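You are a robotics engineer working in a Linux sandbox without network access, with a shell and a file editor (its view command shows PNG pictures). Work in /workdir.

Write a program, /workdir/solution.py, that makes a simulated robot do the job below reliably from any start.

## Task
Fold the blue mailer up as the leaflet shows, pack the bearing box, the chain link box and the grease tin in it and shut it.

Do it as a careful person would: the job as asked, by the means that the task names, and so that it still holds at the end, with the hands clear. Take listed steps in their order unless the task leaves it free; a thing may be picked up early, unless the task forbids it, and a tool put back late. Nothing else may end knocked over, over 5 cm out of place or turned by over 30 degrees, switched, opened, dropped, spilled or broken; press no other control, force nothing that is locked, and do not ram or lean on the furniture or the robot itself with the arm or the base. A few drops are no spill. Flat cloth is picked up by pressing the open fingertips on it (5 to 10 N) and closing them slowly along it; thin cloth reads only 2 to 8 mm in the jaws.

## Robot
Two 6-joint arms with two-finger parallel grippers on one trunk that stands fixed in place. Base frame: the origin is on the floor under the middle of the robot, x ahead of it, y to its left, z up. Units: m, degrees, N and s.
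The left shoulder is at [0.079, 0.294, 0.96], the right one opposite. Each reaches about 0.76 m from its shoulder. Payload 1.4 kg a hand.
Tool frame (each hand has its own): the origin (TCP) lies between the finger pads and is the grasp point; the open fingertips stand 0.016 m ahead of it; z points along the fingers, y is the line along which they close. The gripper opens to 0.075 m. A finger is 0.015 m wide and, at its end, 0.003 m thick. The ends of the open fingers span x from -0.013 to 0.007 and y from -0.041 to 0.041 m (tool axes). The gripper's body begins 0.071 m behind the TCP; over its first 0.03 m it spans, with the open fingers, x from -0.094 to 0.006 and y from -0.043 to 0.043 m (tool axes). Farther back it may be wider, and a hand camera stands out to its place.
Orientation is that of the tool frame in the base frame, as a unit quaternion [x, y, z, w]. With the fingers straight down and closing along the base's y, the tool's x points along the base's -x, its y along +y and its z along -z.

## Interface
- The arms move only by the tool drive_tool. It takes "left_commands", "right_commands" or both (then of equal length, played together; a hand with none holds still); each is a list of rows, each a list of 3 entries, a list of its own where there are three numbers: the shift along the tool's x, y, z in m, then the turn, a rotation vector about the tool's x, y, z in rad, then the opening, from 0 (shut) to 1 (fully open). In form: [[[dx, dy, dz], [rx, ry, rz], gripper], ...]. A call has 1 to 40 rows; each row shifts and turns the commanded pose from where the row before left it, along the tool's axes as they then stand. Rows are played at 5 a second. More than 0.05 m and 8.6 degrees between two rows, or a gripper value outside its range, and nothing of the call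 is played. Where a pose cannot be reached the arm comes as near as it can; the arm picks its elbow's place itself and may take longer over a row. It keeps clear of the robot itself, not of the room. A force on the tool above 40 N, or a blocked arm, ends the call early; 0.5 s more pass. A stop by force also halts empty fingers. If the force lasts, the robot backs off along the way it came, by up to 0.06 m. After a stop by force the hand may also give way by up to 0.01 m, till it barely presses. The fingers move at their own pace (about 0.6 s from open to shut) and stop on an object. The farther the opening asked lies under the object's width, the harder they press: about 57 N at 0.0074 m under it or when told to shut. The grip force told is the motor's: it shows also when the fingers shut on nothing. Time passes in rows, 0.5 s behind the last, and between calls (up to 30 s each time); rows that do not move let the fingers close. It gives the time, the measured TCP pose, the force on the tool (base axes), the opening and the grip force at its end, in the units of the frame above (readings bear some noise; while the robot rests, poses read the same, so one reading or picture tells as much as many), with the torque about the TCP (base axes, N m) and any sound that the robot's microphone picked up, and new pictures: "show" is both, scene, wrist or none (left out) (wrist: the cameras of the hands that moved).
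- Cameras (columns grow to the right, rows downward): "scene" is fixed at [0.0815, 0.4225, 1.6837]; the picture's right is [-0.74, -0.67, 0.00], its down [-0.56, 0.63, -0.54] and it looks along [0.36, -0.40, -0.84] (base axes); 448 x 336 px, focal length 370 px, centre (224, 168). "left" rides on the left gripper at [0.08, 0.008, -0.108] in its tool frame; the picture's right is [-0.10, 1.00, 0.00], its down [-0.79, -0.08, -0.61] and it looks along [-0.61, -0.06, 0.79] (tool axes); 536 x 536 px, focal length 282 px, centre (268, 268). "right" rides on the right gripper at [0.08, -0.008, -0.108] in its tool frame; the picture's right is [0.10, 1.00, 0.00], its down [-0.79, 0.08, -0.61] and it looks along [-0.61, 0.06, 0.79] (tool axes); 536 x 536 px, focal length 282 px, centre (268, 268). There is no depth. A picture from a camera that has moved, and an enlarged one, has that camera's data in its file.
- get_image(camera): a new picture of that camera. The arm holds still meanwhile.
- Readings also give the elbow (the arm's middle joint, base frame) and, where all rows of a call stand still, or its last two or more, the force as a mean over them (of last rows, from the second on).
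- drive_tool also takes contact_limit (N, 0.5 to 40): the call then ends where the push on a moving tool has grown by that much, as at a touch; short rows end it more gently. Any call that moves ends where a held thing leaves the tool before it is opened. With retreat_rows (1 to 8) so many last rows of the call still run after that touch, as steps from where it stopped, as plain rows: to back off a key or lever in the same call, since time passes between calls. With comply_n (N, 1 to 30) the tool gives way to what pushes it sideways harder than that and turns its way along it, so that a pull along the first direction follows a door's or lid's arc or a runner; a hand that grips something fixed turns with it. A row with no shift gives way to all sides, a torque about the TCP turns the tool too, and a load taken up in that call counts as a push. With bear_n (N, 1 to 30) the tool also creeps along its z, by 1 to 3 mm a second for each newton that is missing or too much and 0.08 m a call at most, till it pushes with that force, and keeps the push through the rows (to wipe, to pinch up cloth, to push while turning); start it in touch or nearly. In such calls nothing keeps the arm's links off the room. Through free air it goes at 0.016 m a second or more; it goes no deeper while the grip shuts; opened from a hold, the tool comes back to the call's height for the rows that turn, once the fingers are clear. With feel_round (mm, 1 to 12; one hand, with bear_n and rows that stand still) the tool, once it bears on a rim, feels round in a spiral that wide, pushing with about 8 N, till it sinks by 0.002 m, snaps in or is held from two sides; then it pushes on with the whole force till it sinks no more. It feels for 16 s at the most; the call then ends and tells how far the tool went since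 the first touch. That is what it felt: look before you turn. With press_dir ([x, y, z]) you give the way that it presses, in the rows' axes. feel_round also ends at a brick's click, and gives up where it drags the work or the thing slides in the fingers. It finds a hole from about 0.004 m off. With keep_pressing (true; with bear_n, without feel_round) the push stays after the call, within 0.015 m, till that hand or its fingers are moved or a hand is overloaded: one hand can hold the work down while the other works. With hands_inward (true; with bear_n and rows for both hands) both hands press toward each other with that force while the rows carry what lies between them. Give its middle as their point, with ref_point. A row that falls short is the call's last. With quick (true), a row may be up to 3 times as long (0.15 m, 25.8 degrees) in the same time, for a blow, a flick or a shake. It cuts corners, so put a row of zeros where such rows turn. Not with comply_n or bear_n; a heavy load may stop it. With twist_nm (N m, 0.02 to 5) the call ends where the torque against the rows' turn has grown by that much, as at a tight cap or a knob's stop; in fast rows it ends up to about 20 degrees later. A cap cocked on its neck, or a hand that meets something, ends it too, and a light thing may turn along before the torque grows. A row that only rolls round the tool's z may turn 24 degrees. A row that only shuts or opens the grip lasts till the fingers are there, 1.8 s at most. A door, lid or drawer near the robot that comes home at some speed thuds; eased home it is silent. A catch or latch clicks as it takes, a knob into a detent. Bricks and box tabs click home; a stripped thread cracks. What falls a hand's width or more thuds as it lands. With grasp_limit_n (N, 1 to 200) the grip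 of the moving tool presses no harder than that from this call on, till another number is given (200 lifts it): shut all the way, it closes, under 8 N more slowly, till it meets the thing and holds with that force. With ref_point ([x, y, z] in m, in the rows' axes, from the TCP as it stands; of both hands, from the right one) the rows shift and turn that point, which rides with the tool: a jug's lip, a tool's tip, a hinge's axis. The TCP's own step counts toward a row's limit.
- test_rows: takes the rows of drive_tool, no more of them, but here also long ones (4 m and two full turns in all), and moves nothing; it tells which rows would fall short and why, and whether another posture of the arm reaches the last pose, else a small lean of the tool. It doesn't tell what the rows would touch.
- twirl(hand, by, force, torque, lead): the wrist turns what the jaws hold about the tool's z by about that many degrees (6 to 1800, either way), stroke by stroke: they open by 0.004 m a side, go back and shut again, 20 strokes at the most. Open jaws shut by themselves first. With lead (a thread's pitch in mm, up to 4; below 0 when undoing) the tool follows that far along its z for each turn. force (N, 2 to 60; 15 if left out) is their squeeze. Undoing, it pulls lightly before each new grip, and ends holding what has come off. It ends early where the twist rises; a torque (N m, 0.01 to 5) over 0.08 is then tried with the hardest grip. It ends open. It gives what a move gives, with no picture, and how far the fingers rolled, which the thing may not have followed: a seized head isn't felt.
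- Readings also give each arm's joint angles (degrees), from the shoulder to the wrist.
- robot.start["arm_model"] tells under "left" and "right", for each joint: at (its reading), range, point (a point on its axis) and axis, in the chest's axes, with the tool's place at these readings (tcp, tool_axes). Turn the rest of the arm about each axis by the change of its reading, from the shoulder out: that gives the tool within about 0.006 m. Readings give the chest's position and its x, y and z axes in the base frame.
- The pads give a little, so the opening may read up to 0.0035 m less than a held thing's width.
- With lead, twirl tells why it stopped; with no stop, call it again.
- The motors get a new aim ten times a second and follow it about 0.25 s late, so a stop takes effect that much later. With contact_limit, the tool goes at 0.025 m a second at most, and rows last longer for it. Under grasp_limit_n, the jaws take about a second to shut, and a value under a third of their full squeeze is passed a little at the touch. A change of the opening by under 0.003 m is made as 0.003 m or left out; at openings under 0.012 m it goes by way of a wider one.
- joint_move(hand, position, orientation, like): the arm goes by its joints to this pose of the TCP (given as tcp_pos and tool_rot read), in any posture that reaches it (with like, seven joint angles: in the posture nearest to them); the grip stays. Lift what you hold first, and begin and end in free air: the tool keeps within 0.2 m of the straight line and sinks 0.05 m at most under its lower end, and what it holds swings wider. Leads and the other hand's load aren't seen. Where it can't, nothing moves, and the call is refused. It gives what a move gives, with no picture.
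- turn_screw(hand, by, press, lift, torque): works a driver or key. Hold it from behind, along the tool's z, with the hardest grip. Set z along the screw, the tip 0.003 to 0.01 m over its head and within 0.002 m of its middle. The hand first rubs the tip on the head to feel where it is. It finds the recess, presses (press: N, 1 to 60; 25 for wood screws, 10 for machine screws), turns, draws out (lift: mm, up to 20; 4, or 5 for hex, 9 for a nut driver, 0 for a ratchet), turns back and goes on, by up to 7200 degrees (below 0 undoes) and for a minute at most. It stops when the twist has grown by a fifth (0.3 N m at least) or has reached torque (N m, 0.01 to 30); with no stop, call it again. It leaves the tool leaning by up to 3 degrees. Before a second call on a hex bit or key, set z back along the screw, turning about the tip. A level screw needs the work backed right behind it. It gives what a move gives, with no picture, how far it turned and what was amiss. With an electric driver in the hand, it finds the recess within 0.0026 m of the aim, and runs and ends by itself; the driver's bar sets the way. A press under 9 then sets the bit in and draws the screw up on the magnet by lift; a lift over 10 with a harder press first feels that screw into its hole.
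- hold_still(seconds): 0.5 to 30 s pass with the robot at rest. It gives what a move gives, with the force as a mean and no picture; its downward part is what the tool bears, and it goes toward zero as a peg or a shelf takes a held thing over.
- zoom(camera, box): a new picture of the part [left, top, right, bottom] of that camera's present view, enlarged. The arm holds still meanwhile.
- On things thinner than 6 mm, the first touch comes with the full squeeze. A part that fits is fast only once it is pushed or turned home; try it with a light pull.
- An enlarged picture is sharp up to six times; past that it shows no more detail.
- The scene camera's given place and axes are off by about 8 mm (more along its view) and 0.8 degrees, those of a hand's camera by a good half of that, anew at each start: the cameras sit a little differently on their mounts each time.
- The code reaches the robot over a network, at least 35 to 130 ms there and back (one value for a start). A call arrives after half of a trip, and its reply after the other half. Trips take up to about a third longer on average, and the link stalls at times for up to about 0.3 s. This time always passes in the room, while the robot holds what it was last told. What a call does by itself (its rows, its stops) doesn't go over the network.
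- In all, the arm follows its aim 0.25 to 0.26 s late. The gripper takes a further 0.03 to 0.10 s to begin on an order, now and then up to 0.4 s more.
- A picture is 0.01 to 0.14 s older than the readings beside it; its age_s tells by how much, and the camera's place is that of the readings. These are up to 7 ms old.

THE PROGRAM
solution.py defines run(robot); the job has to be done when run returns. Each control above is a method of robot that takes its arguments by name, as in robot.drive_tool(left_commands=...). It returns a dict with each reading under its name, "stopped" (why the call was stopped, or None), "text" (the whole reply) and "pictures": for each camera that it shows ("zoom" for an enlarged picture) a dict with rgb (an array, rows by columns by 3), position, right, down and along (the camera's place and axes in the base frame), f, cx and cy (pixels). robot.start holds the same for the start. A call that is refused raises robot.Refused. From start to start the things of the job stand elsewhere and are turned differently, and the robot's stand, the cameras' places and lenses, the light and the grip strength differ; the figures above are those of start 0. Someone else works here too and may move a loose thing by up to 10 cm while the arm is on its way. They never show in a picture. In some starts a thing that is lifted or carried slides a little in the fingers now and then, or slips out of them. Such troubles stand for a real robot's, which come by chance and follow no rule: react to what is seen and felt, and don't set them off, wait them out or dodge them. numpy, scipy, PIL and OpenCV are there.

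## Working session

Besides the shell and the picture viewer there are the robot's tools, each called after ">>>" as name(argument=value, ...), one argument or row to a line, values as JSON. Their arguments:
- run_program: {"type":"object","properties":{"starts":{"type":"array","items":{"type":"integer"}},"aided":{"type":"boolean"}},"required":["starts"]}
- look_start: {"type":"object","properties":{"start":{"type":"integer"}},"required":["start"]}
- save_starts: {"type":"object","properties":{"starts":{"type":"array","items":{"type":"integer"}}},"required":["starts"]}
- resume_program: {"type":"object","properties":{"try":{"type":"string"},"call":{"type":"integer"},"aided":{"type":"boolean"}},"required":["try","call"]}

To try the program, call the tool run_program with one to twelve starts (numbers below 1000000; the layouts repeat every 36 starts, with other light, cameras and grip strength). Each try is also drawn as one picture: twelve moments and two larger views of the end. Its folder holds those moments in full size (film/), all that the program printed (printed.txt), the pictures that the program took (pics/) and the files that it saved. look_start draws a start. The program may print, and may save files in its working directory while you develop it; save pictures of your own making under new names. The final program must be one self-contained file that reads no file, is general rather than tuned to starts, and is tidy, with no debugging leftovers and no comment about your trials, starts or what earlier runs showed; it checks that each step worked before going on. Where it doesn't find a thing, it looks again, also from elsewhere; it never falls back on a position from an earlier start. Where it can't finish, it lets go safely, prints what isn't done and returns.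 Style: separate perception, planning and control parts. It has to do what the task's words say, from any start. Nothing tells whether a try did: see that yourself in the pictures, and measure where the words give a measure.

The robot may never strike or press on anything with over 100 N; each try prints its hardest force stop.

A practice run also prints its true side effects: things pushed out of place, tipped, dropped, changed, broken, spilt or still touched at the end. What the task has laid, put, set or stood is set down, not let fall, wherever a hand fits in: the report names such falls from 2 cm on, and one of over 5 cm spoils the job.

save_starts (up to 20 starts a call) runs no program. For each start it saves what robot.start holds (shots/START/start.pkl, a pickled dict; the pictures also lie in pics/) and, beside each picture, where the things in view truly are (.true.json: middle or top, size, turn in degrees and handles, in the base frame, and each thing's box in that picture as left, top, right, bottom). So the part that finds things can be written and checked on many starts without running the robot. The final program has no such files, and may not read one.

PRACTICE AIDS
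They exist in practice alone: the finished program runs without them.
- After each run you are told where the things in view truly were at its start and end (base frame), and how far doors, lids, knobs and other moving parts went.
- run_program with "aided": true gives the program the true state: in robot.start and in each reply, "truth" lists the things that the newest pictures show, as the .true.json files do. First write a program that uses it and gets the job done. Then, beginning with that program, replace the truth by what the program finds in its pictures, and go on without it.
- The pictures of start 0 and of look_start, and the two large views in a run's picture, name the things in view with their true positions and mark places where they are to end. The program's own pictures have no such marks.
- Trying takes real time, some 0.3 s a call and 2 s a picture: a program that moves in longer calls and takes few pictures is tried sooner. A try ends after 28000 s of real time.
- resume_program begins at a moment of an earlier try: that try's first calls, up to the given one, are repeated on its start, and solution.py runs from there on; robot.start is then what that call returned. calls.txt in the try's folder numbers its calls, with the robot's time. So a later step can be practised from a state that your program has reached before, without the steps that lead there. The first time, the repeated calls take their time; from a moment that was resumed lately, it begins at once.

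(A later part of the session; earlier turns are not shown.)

View /workdir/tmp/m.png

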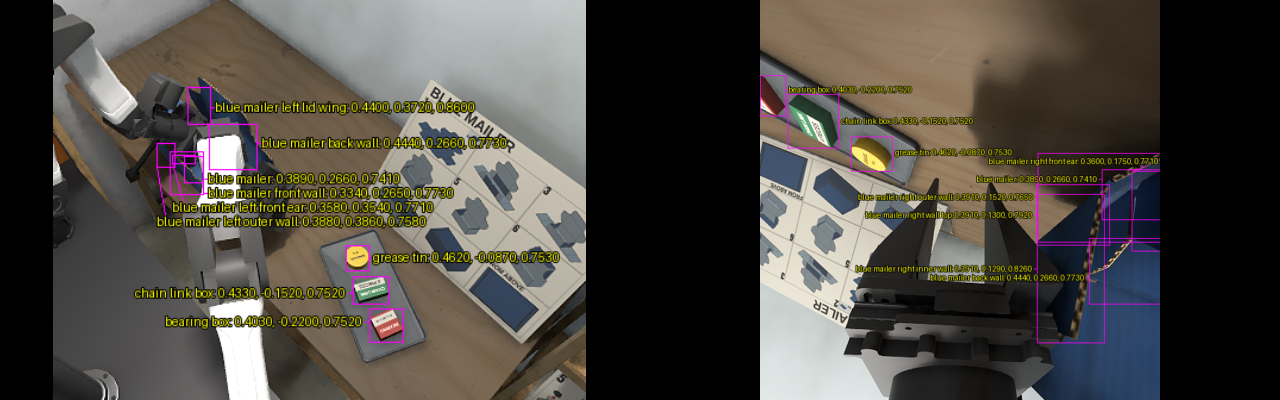

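```bash
cd /workdir && wc -l dev/*.py && cat dev/g_job.py
```

```text
   122 dev/a_base.py
   190 dev/b_model.py
    26 dev/b_spares.py
   148 dev/c_arm.py
   404 dev/d_see.py
    82 dev/d_spares.py
   272 dev/e_plan.py
   542 dev/e_strokes.py
    45 dev/e_tpack.py
   111 dev/e_ulid.py
   210 dev/f_ctl.py
   467 dev/g_job.py
   118 dev/g_kpack.py
    55 dev/g_llid.py
    11 dev/mont.py
   150 dev/x_dev.py
    12 dev/z1.py
  2965 total
# =============================================================================
# The job
# =============================================================================

class Worker:
    """What is known of the bench, and the ways to move about, look and hold the mailer."""

    def __init__(self, robot):
        self.body = Body(robot)
        self.arms = self.body.arms
        self.mailer, self.locked = None, {}
        self.rivals = []                # other shapes that the mailer may have till it is seen well
        self.resting = None             # the shape that it should spring to if it were let go
        self.busy = "left", {}          # the hand that worked last, and the creases that it worked on
        self.spares, self.tray = {}, {}
        self.chance = np.random.default_rng(0)

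    # ---- moving about ----

    def room(self, without=None):
        return Room(list(self.tray.values()), {spare: pose for spare, pose in self.spares.items() if spare is not without})

    def space(self, hand):
        shapes = [self.mailer, *self.rivals] if self.mailer else [Mailer(SIDE_PLACE)]
        return Space(np.vstack([shape.cloud() for shape in shapes]), self.arms[other(hand)].spheres(), self.room())

    def go(self, hand, posture, gap=None, rest=4, **more):
        """Takes an arm through free space to a posture."""
        arm = self.arms[hand]
        if arm.astray:
            self.body.resync(hand)
        route = find_route(arm.model, arm.aim, posture, max(arm.gap, gap or 0.0), self.space(hand), **more)
        self.body.follow({hand: arm.joint_track(route, gap)}, rest=rest)
        if rest > 2:
            arm.learn_lag()

    def let_go(self, hand):
        """Takes the pressure off a hand that holds the mailer, and lifts it."""
        arm = self.arms[hand]
        if arm.hold:
            pose, clasps, arm.hold = arm.goal(), arm.hold.clasps, None
            if clasps:
                rise = max(0.045, BENCH + 0.08 - (pose @ TIP)[2])
                away = [Step(pose, gap=self.body.gap(hand) + 0.008)] * 5 + [Step(pose.shifted(rise * EZ), gap=0.032)]
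            else:
                away = [Step(pose.shifted(0.045 * EZ))]
            self.body.move(hand, [Step(pose, force=arm.force / 2), Step(pose), *away], rest=4)

    def park(self, hand):
        self.let_go(hand)
        if not np.allclose(self.arms[hand].aim, PARKED):
            self.go(hand, PARKED, rest=1)

    def back_off(self, hand):
        """From wherever a stroke was cut short, takes the force off and draws the hand out by the freest way."""
        arm, space = self.arms[hand], self.space(hand)
        if arm.hold and not arm.astray:
            return self.let_go(hand)
        if arm.force.any() and not arm.astray:
            self.body.move(hand, [Step(arm.goal())] * 3)
        spheres, back = arm_spheres(arm.model, arm.q, arm.gap), -arm.pose().R[:, 2]
        if space.clearance(spheres) < 0.025:
            ways = [0.075 * unit(share * back + (1 - share) * EZ) for share in (0.0, 0.5, 1.0)]
            self.body.withdraw(hand, max(ways, key=lambda way: sum(
                min(0.01, space.clearance(spheres + np.r_[k * way, 0])) for k in np.linspace(0.2, 1, 5))))

    def free_hands(self):
        """Gets both hands clear after a step has been cut short."""
        hands = self.busy[0], other(self.busy[0])
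        for hand in hands:
            self.back_off(hand)
        for hand in hands:
            self.body.resync(hand)
        for hand in hands:
            self.park(hand)

    # ---- looking ----

    def unlocked(self, spread):
        spread = {name: 2.5 for name, angle in self.mailer.angles.items() if abs(angle) > 5} | spread
        return {name: width for name, width in spread.items() if name not in self.locked}

    def sight(self, views, spread):
        """The best fit near the expected shape or a rival; failing that, with wider creases or at another place."""
        seen = max((track_mailer(views, shape, spread) for shape in (self.mailer, *self.rivals)), key=lambda s: s.merit)
        wide = {name: 40 for name in seen.unsure(spread) if spread.get(name, 0) > 6}
        if wide:
            widely = track_mailer(views, self.mailer, spread | wide)
            seen = widely if widely.merit > seen.merit and widely.share() > seen.share() else seen
        if seen.share() < 0.45:
            guess = search_mailer([*views, self.body.look("scene")], self.mailer)
            seen = max(seen, track_mailer(views, guess, spread), key=lambda s: s.merit)
        return seen

    def observe(self, watch=(), mover=None):
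        """Fits the mailer to new pictures; while it is in doubt, the mover looks from elsewhere.

        watch: the creases that may have changed, and by about how many degrees."""
        spread, views = self.unlocked(dict(watch)), [self.body.look(hand) for hand in HANDS]
        seen = self.sight(views, spread)
        doubts = seen.unsure(spread)
        doubts += [name for name, width in spread.items() if name not in doubts
                   and abs(seen.mailer.angles[name] - self.mailer.angles[name]) > 5 + width]
        for _ in range(2):
            if not doubts or mover is None:
                break
            self.rivals.append(seen.mailer)
            posture = viewing_posture(self.arms[mover].model, views[HANDS.index(mover)], mover, seen.mailer,
                                      [name for name in doubts if name != "floor"], self.space(mover), self.chance)
            if posture is not None:
                self.go(mover, posture)
                views.append(self.body.look(mover))
                seen = self.sight(views, spread)
                doubts = seen.unsure(spread)
        if seen.is_lost():
            raise JobFailed("the mailer is not to be seen")
        self.mailer, self.rivals = seen.mailer, []

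    def glance(self, hands, watch=()):
        """Brings the mailer up to date if these cameras show it well."""
        spread = self.unlocked(dict.fromkeys(watch, 3))
        seen = track_mailer([self.body.look(hand) for hand in hands], self.mailer, spread)
        if seen.is_lost():
            raise JobFailed("the mailer has moved")
        if "floor" not in seen.unsure(spread):
            self.mailer = seen.mailer

    # ---- strokes ----

    def plan(self, hand, *groups, others=NO_SPHERES):
        stroke = choose_from_groups(self.arms[hand].model, self.mailer, groups, spaces(self.mailer, others))
        if stroke is None:
            raise JobFailed(f"the {hand} hand has no room to work")
        return stroke

    def plan_pair(self, mailer, hand, groups, holds):
        """A stroke of this hand and a hold of the other one that keeps out of its way, or None."""
        work, helper = choose_from_groups(self.arms[hand].model, mailer, groups, spaces(mailer)), self.arms[other(hand)]
        if work is None:
            return None
        space_at = spaces_beside(mailer, work)
        if helper.hold and mailer is self.mailer:
            kept = Stroke(helper.hold.handled, brace=[Step(helper.goal(), helper.gap, bracing(work.push(), -14))])
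            kept.rate(helper.model, space_at)
            if kept.merit > 5:
                return work, kept
        hold = choose_from_groups(helper.model, mailer, holds(work.push()), space_at, margin=8)
        return hold and (work, hold)

    def set_up(self, place, hand, groups, holds):
        """Plans a stroke, has the other hand hold the mailer for it, and returns it.

        If the mailer does not stand well for that, it is first slid to the place, or to a better one near by."""
        for moves in range(4):
            options = [self.mailer] if is_near(self.mailer.pose, place, 0.035, 12) and self.mailer.pose.p[0] > BENCH_FRONT else []
            options += [self.mailer.placed(pose) for pose in places_around(place)
                        if not is_near(self.mailer.pose, pose, 0.006, 2)]
            best = -np.inf, None, None
            for mailer in options:
                stays = mailer is self.mailer
                if (stays or self.plan_move(mailer, mailer.pose)) and (pair := self.plan_pair(mailer, hand, groups, holds)):
                    merit = min(stroke.merit for stroke in pair) + (3 + moves) * stays
                    best = max(best, (merit, mailer, pair), key=lambda option: option[0])
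                    if merit > 6:
                        break
            _, mailer, pair = best
            if mailer is self.mailer:
                self.hold(other(hand), pair[1])
                return pair[0]
            if mailer is None:
                break
            self.place(mailer.pose)
        raise JobFailed(f"the {hand} hand has no room to work")

    def prepare(self, hand, stroke, watch=()):
        """Goes to the stroke's beginning, looks again, and fits the stroke to the mailer as it then stands."""
        self.let_go(hand)
        self.go(hand, stroke.postures[0], stroke.steps()[0].gap)
        self.glance([hand], watch)
        return drawn_up(stroke.design, self.mailer)

    def play(self, hand, stroke, *parts):
        """Does these parts of a stroke, or all of them."""
        for name in parts or stroke.parts:
            steps = stroke.parts[name]
            self.body.move(hand, steps, rest={"leave": 4, "approach": 2}.get(name, 1), grasp_limit_n=stroke.grips.get(name, 25))
            if name == "approach":
                self.body.settle(hand)
            self.mailer = self.mailer.bent(next((step.bends for step in steps[::-1] if step.bends), {}))

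    def begin(self, hand, stroke, watch):
        stroke = self.prepare(hand, stroke, watch)
        self.busy, self.rivals, self.resting = (hand, watch), [self.mailer], self.mailer
        return stroke

    def perform(self, hand, stroke, watch):
        self.play(hand, self.begin(hand, stroke, watch))
        self.observe(watch, mover=hand)
        self.resting = None

    def take_hold(self, hand, stroke, watch=()):
        self.play(hand, self.prepare(hand, stroke, watch), *(name for name in stroke.parts if name not in ("brace", "slide", "leave")))
        self.arms[hand].hold = stroke

    def hold(self, hand, stroke):
        if "press" not in stroke.parts:
            return self.body.move(hand, [Step(self.arms[hand].goal(), force=-14 * EZ)])
        self.let_go(hand)
        if sphere_distances(stroke.swept(), self.arms[other(hand)].spheres()).min() < 0.03:
            self.park(other(hand))
        self.take_hold(hand, stroke)

    # ---- moving the mailer ----

    def plan_move(self, mailer, goal):
        """The strokes that slide the mailer to the goal, or None: the right hand's on a wall
        once one is finished, and till then both hands' on flat card."""
        if mailer.is_rolled(-1):
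            groups = {"right": side_clasps(-1, force=2, goal=goal) + front_clasps(-1, force=2, goal=goal)}
        else:
            groups = {hand: [press_designs(hand, drag_spots(side_of(hand), mailer), force=8, goal=goal)] for hand in HANDS[::-1]}
        strokes, taken = {}, NO_SPHERES
        for hand in groups:
            strokes[hand] = choose_from_groups(self.arms[hand].model, mailer, groups[hand], spaces(mailer, taken))
            if strokes[hand] is None:
                return None
            taken = strokes[hand].spheres[0]
        return strokes

    def pull(self, hand, spot, goal):
        """The steps by which a pressing hand drags its spot along to the goal; None if it is off the spot or lacks room."""
        arm = self.arms[hand]
        stroke = Stroke(drag=drag_steps(arm.goal(), spot, 8, self.mailer.pose, goal))
        stroke.rate(arm.model, lambda *_: Space(np.zeros((0, 3))))
        if stroke.merit > 0 and np.linalg.norm(arm.goal() @ TIP - self.mailer.pose @ spot) < 0.028:
            return stroke.steps()
        return None

    def drag(self, strokes, goal):
        """Both hands press on the mailer and slide it to the goal."""
        for hand in HANDS:
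            self.let_go(hand)
        for hand, stroke in strokes.items():
            self.go(hand, stroke.postures[0], 0.0)
        planned = self.mailer.pose
        self.observe()
        if not is_near(self.mailer.pose, planned, 0.015, 5):
            return
        for part in ("approach", "press"):
            self.body.move_both({hand: stroke.design(self.mailer).parts[part] for hand, stroke in strokes.items()})
        for _ in range(4):
            pulls = {hand: self.pull(hand, stroke.design.args[1], goal) for hand, stroke in strokes.items()}
            if is_near(self.mailer.pose, goal, 0.004, 1.5) or not all(pulls.values()):
                break
            self.body.move_both(pulls, rest=3)
            self.mailer = self.mailer.placed(goal)
            self.observe()
        for hand, stroke in strokes.items():
            self.arms[hand].hold = stroke
            self.let_go(hand)

    def slide(self, strokes, goal):
        """The right hand takes a wall and slides the mailer to the goal."""
        arm = self.arms["right"]
        self.park("left")
        if not (arm.hold and arm.hold.clasps and arm.hold.handled == strokes["right"].handled):
            self.take_hold("right", strokes["right"])
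        self.body.move("right", slide_steps(arm.goal(), self.mailer.pose, goal), rest=4)
        self.mailer = self.mailer.placed(goal)
        self.observe()

    def place(self, goal):
        """Slides the mailer to the goal, in several pulls where one will not do."""
        for _ in range(7):
            most = min(1.0, 35 / max(self.mailer.pose.gap(goal)[1], 1))
            for share in (1, 0.6, 0.3):
                stop = self.mailer.pose.toward(goal, most * share)
                if strokes := self.plan_move(self.mailer, stop):
                    break
            else:
                raise JobFailed("the hands cannot reach the mailer to slide it")
            (self.slide if self.mailer.is_rolled(-1) else self.drag)(strokes, stop)
            if is_near(self.mailer.pose, goal, 0.01, 3):
                return
        raise JobFailed("the mailer would not slide into place")


class Job(Worker):
    """The steps of the leaflet, and the packing."""

    TRIES = 6

    def __init__(self, robot):
        super().__init__(robot)
        self.left_to_do = self.steps()

    def steps(self):
        return [
            ("find the blank", self.calibrate),
            *((f"raise the {wall} wall", partial(self.raise_wall, wall)) for wall in WALL_PLACES),
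            *((f"fold in the {HANDS[side < 0]} {wall} ear", partial(self.fold_ear, wall, side)) for wall, side in EAR_PLACES),
            *((f"raise the {HANDS[side < 0]} side wall", partial(self.raise_side, side)) for side in (1, -1)),
            *((f"roll in the {HANDS[side < 0]} side wall", partial(self.close_side, side)) for side in (-1, 1)),
            ("pack the spares", self.pack_all),
            *((f"bend the lid's {HANDS[side < 0]} wing", partial(self.bend_wing, side)) for side in (-1, 1)),
            ("bend the tuck flap", self.bend_tuck),
            ("shut the lid", self.shut_lid)]

    def work(self):
        while self.left_to_do:
            self.attempt(self.left_to_do[0][1])
            self.left_to_do.pop(0)

    def attempt(self, step):
        """Does a step; whenever it fails, frees the hands, looks again and starts it over."""
        for tries in range(self.TRIES):
            try:
                if tries:
                    self.recover()
                return step()
            except JobFailed:
                if tries == self.TRIES - 1:
                    raise

    def recover(self):
        if self.resting:
            self.mailer, self.rivals = self.resting.placed(self.mailer.pose), [self.mailer]
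        self.free_hands()
        if self.mailer:
            hand, watch = self.busy
            self.observe(dict.fromkeys(watch, 12), mover=hand)
        self.resting = None

    def calibrate(self):
        """Finds the flat blank, and measures both arms against it."""
        self.mailer = None
        blank = locate_flat_blank([self.body.look(camera) for camera in ("scene", *HANDS)], BENCH + CARD)
        if blank is None:
            raise JobFailed("the blank is not to be seen")
        calibration = Calibration({hand: arm.model for hand, arm in self.arms.items()}, blank)
        for hand, count in (("right", 8), ("left", 8), ("right", 1)):
            arm, views = self.arms[hand], []
            self.park(other(hand))
            for posture in survey_postures(arm.model, hand, calibration.blank, count, self.chance):
                self.go(hand, posture, FULL_GAP)
                views.append(self.body.look(hand))
                shows = calibration.add(hand, arm.q.copy(), arm.way.copy(), views[-1])
            if len(views) > 4:
                calibration.add_fingertips(hand, views)
        if not (calibration.is_sound() and shows):
            raise JobFailed("the pictures of the blank do not agree")
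        self.mailer = Mailer(calibration.blank)

    # ---- the front and the back wall ----

    def raise_wall(self, wall):
        """The wall's left ear is lifted off the bench, and the wall is turned up by it."""
        ear, outward = sided("ear_" + wall, 1), 1 if wall == "back" else -1
        for _ in range(8):
            now, ear_now = self.mailer.angles[wall], self.mailer.angles[ear]
            if now > 70:
                return
            spots, watch = [(0, -190), (16, -190)], {wall: 8, ear: 15, sided("ear_" + wall, -1): 6}
            if now < 12 and ear_now < 25:
                groups, spots, watch = [ear_lifts(wall)], [(x, -185) for x in (16 * outward, 0, 16)], {ear: 15}
            elif wall == "front" and now > 35 and ear_now < 22:
                groups = tip_over_plans(wall)
            else:
                groups = [designs for top, designs in carry_plans(wall) if rest_angle(top) > now - 5]
            self.perform("left", self.set_up(WALL_PLACES[wall], "left", groups, press_holds("right", spots)), watch)
        raise JobFailed(f"the {wall} wall would not stand up")

    def fold_ear(self, wall, side):
        ear, hand = sided("ear_" + wall, side), HANDS[side < 0]
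        for _ in range(4):
            if self.mailer.angles[ear] > 80:
                return
            down = -np.sign(self.mailer.crease(ear)[1][2])
            groups = [partial(steered_designs, partial(push_stroke, ear, down * lower, 0.044, 166, 0.03, early))
                      for lower, early in ((0.012, 0.004), (0.012, 0.007), (0.012, 0.01), (0.0, 0.01))]
            holds = press_holds(other(hand), [(x, -190 * side) for x in (0, 16, 32)])
            self.perform(hand, self.set_up(EAR_PLACES[wall, side], hand, groups, holds), {wall: 4, ear: 15})
        raise JobFailed(f"the {ear} would not fold in")

    # ---- the side walls ----

    def set_up_side(self, side, groups):
        """The other hand holds the mailer by its own side wall once that is finished, and till then by the floor."""
        if self.mailer.is_rolled(-side):
            holds = partial(side_clasps, -side, force=14)
        else:
            holds = press_holds(HANDS[side > 0], floor_spots(-side))
        return self.set_up(SIDE_PLACE, HANDS[side < 0], groups, holds)

    def raise_side(self, side):
        outer, inner = curled(side, 0, 0)
        for push in (2.5, 2.5, 3, 3, 3.5, 3, 3.5, 4):
            if self.mailer.angles[outer] > 25:
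                return
            lifted = self.mailer.angles[outer] + self.mailer.angles[inner] > 3.2
            groups = side_raises(side) if lifted else side_lifts(side, push)
            self.perform(HANDS[side < 0], self.set_up_side(side, groups), {outer: 10, inner: 8, sided("ear_back", side): 8})
        raise JobFailed(f"the {outer} wall would not rise")

    def clamp(self, wall, side, both=False):
        hand, watch = HANDS[side < 0], dict.fromkeys(("front", "back", *ears_of(side)), 8)
        self.busy = hand, watch
        self.take_hold(hand, self.plan(hand, *ear_clamps(wall, side, both), others=self.arms[other(hand)].spheres()), watch)

    def brace(self):
        """Stands the front and the back wall upright, and has the left hand keep them so by their ears.

        The right hand holds the front wall up meanwhile. The back wall is first drawn up on its
        own, after which it rests high enough for the jaws to reach both ears at once."""
        left, watch = self.arms["left"], dict.fromkeys(("front", "back", *ears_of(1), "outer_left"), 8)
        for _ in range(5):
            if left.hold and min(self.mailer.angles["front"], self.mailer.angles["back"]) > 84:
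                return
            self.let_go("left")
            self.set_up(SIDE_PLACE, "left", ear_clamps("back", 1, True), partial(ear_clamps, "front", -1, False))
            self.mailer = self.mailer.bent({"back": min(self.mailer.angles["back"], 78)})
            self.observe(watch)
            if self.mailer.angles["back"] < 74:
                self.clamp("back", 1)
                self.let_go("left")
                self.mailer = self.mailer.bent({"back": 78})
            self.clamp("back", 1, both=True)
            self.let_go("right")
            self.observe(watch, mover="right")
        raise JobFailed("the walls would not stand upright")

    def roll_side(self, side):
        hand, helper = HANDS[side < 0], HANDS[side > 0]
        self.raise_side(side)
        if self.locked:
            stroke = self.set_up_side(side, [side_rolls(side)])
        else:
            self.brace()
            stroke = self.plan(hand, side_rolls(side), others=self.arms[helper].spheres())
        stroke = self.begin(hand, stroke, [*curled(side, 0, 0), "front", "back", *ears_of(1), *ears_of(-1)])
        self.resting = self.resting.bent(curled(side, 53, 104) | dict.fromkeys(ears_of(side), 77))
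        self.play(hand, stroke, "approach", "sweep", "lower")
        if self.arms[hand].sunk() < -0.012:
            raise JobFailed("the inner wall would not go down")
        self.play(hand, stroke, "pinch", "ease", "iron", "relax", "leave")
        self.rivals = [self.resting.placed(self.mailer.pose)]

    def close_side(self, side):
        """Rolls the inner wall down till both its tabs have clicked into the floor."""
        hand, (outer, inner) = HANDS[side < 0], curled(side, 0, 0)
        for _ in range(5):
            if self.body.clicks >= 2:
                return self.lock_side(side)
            if self.mailer.angles[outer] < 78:
                self.roll_side(side)
            else:
                self.play(hand, self.prepare(hand, self.plan(hand, seat_designs(side), others=self.arms[other(hand)].spheres())))
                self.rivals = [self.resting.placed(self.mailer.pose)] if self.resting else []
            if self.body.clicks < 2:
                self.observe(dict.fromkeys((outer, inner, "front", "back"), 6), mover=hand)
        raise JobFailed(f"the tabs of the {inner} wall would not click home")

    def lock_side(self, side):
        self.locked |= curled(side, 90, 180) | dict.fromkeys(ears_of(side), 90)
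        self.mailer, self.rivals, self.resting = self.mailer.bent(self.locked), [], None
        self.observe(dict.fromkeys(ears_of(-side), 6))
        self.body.clicks = 0
```

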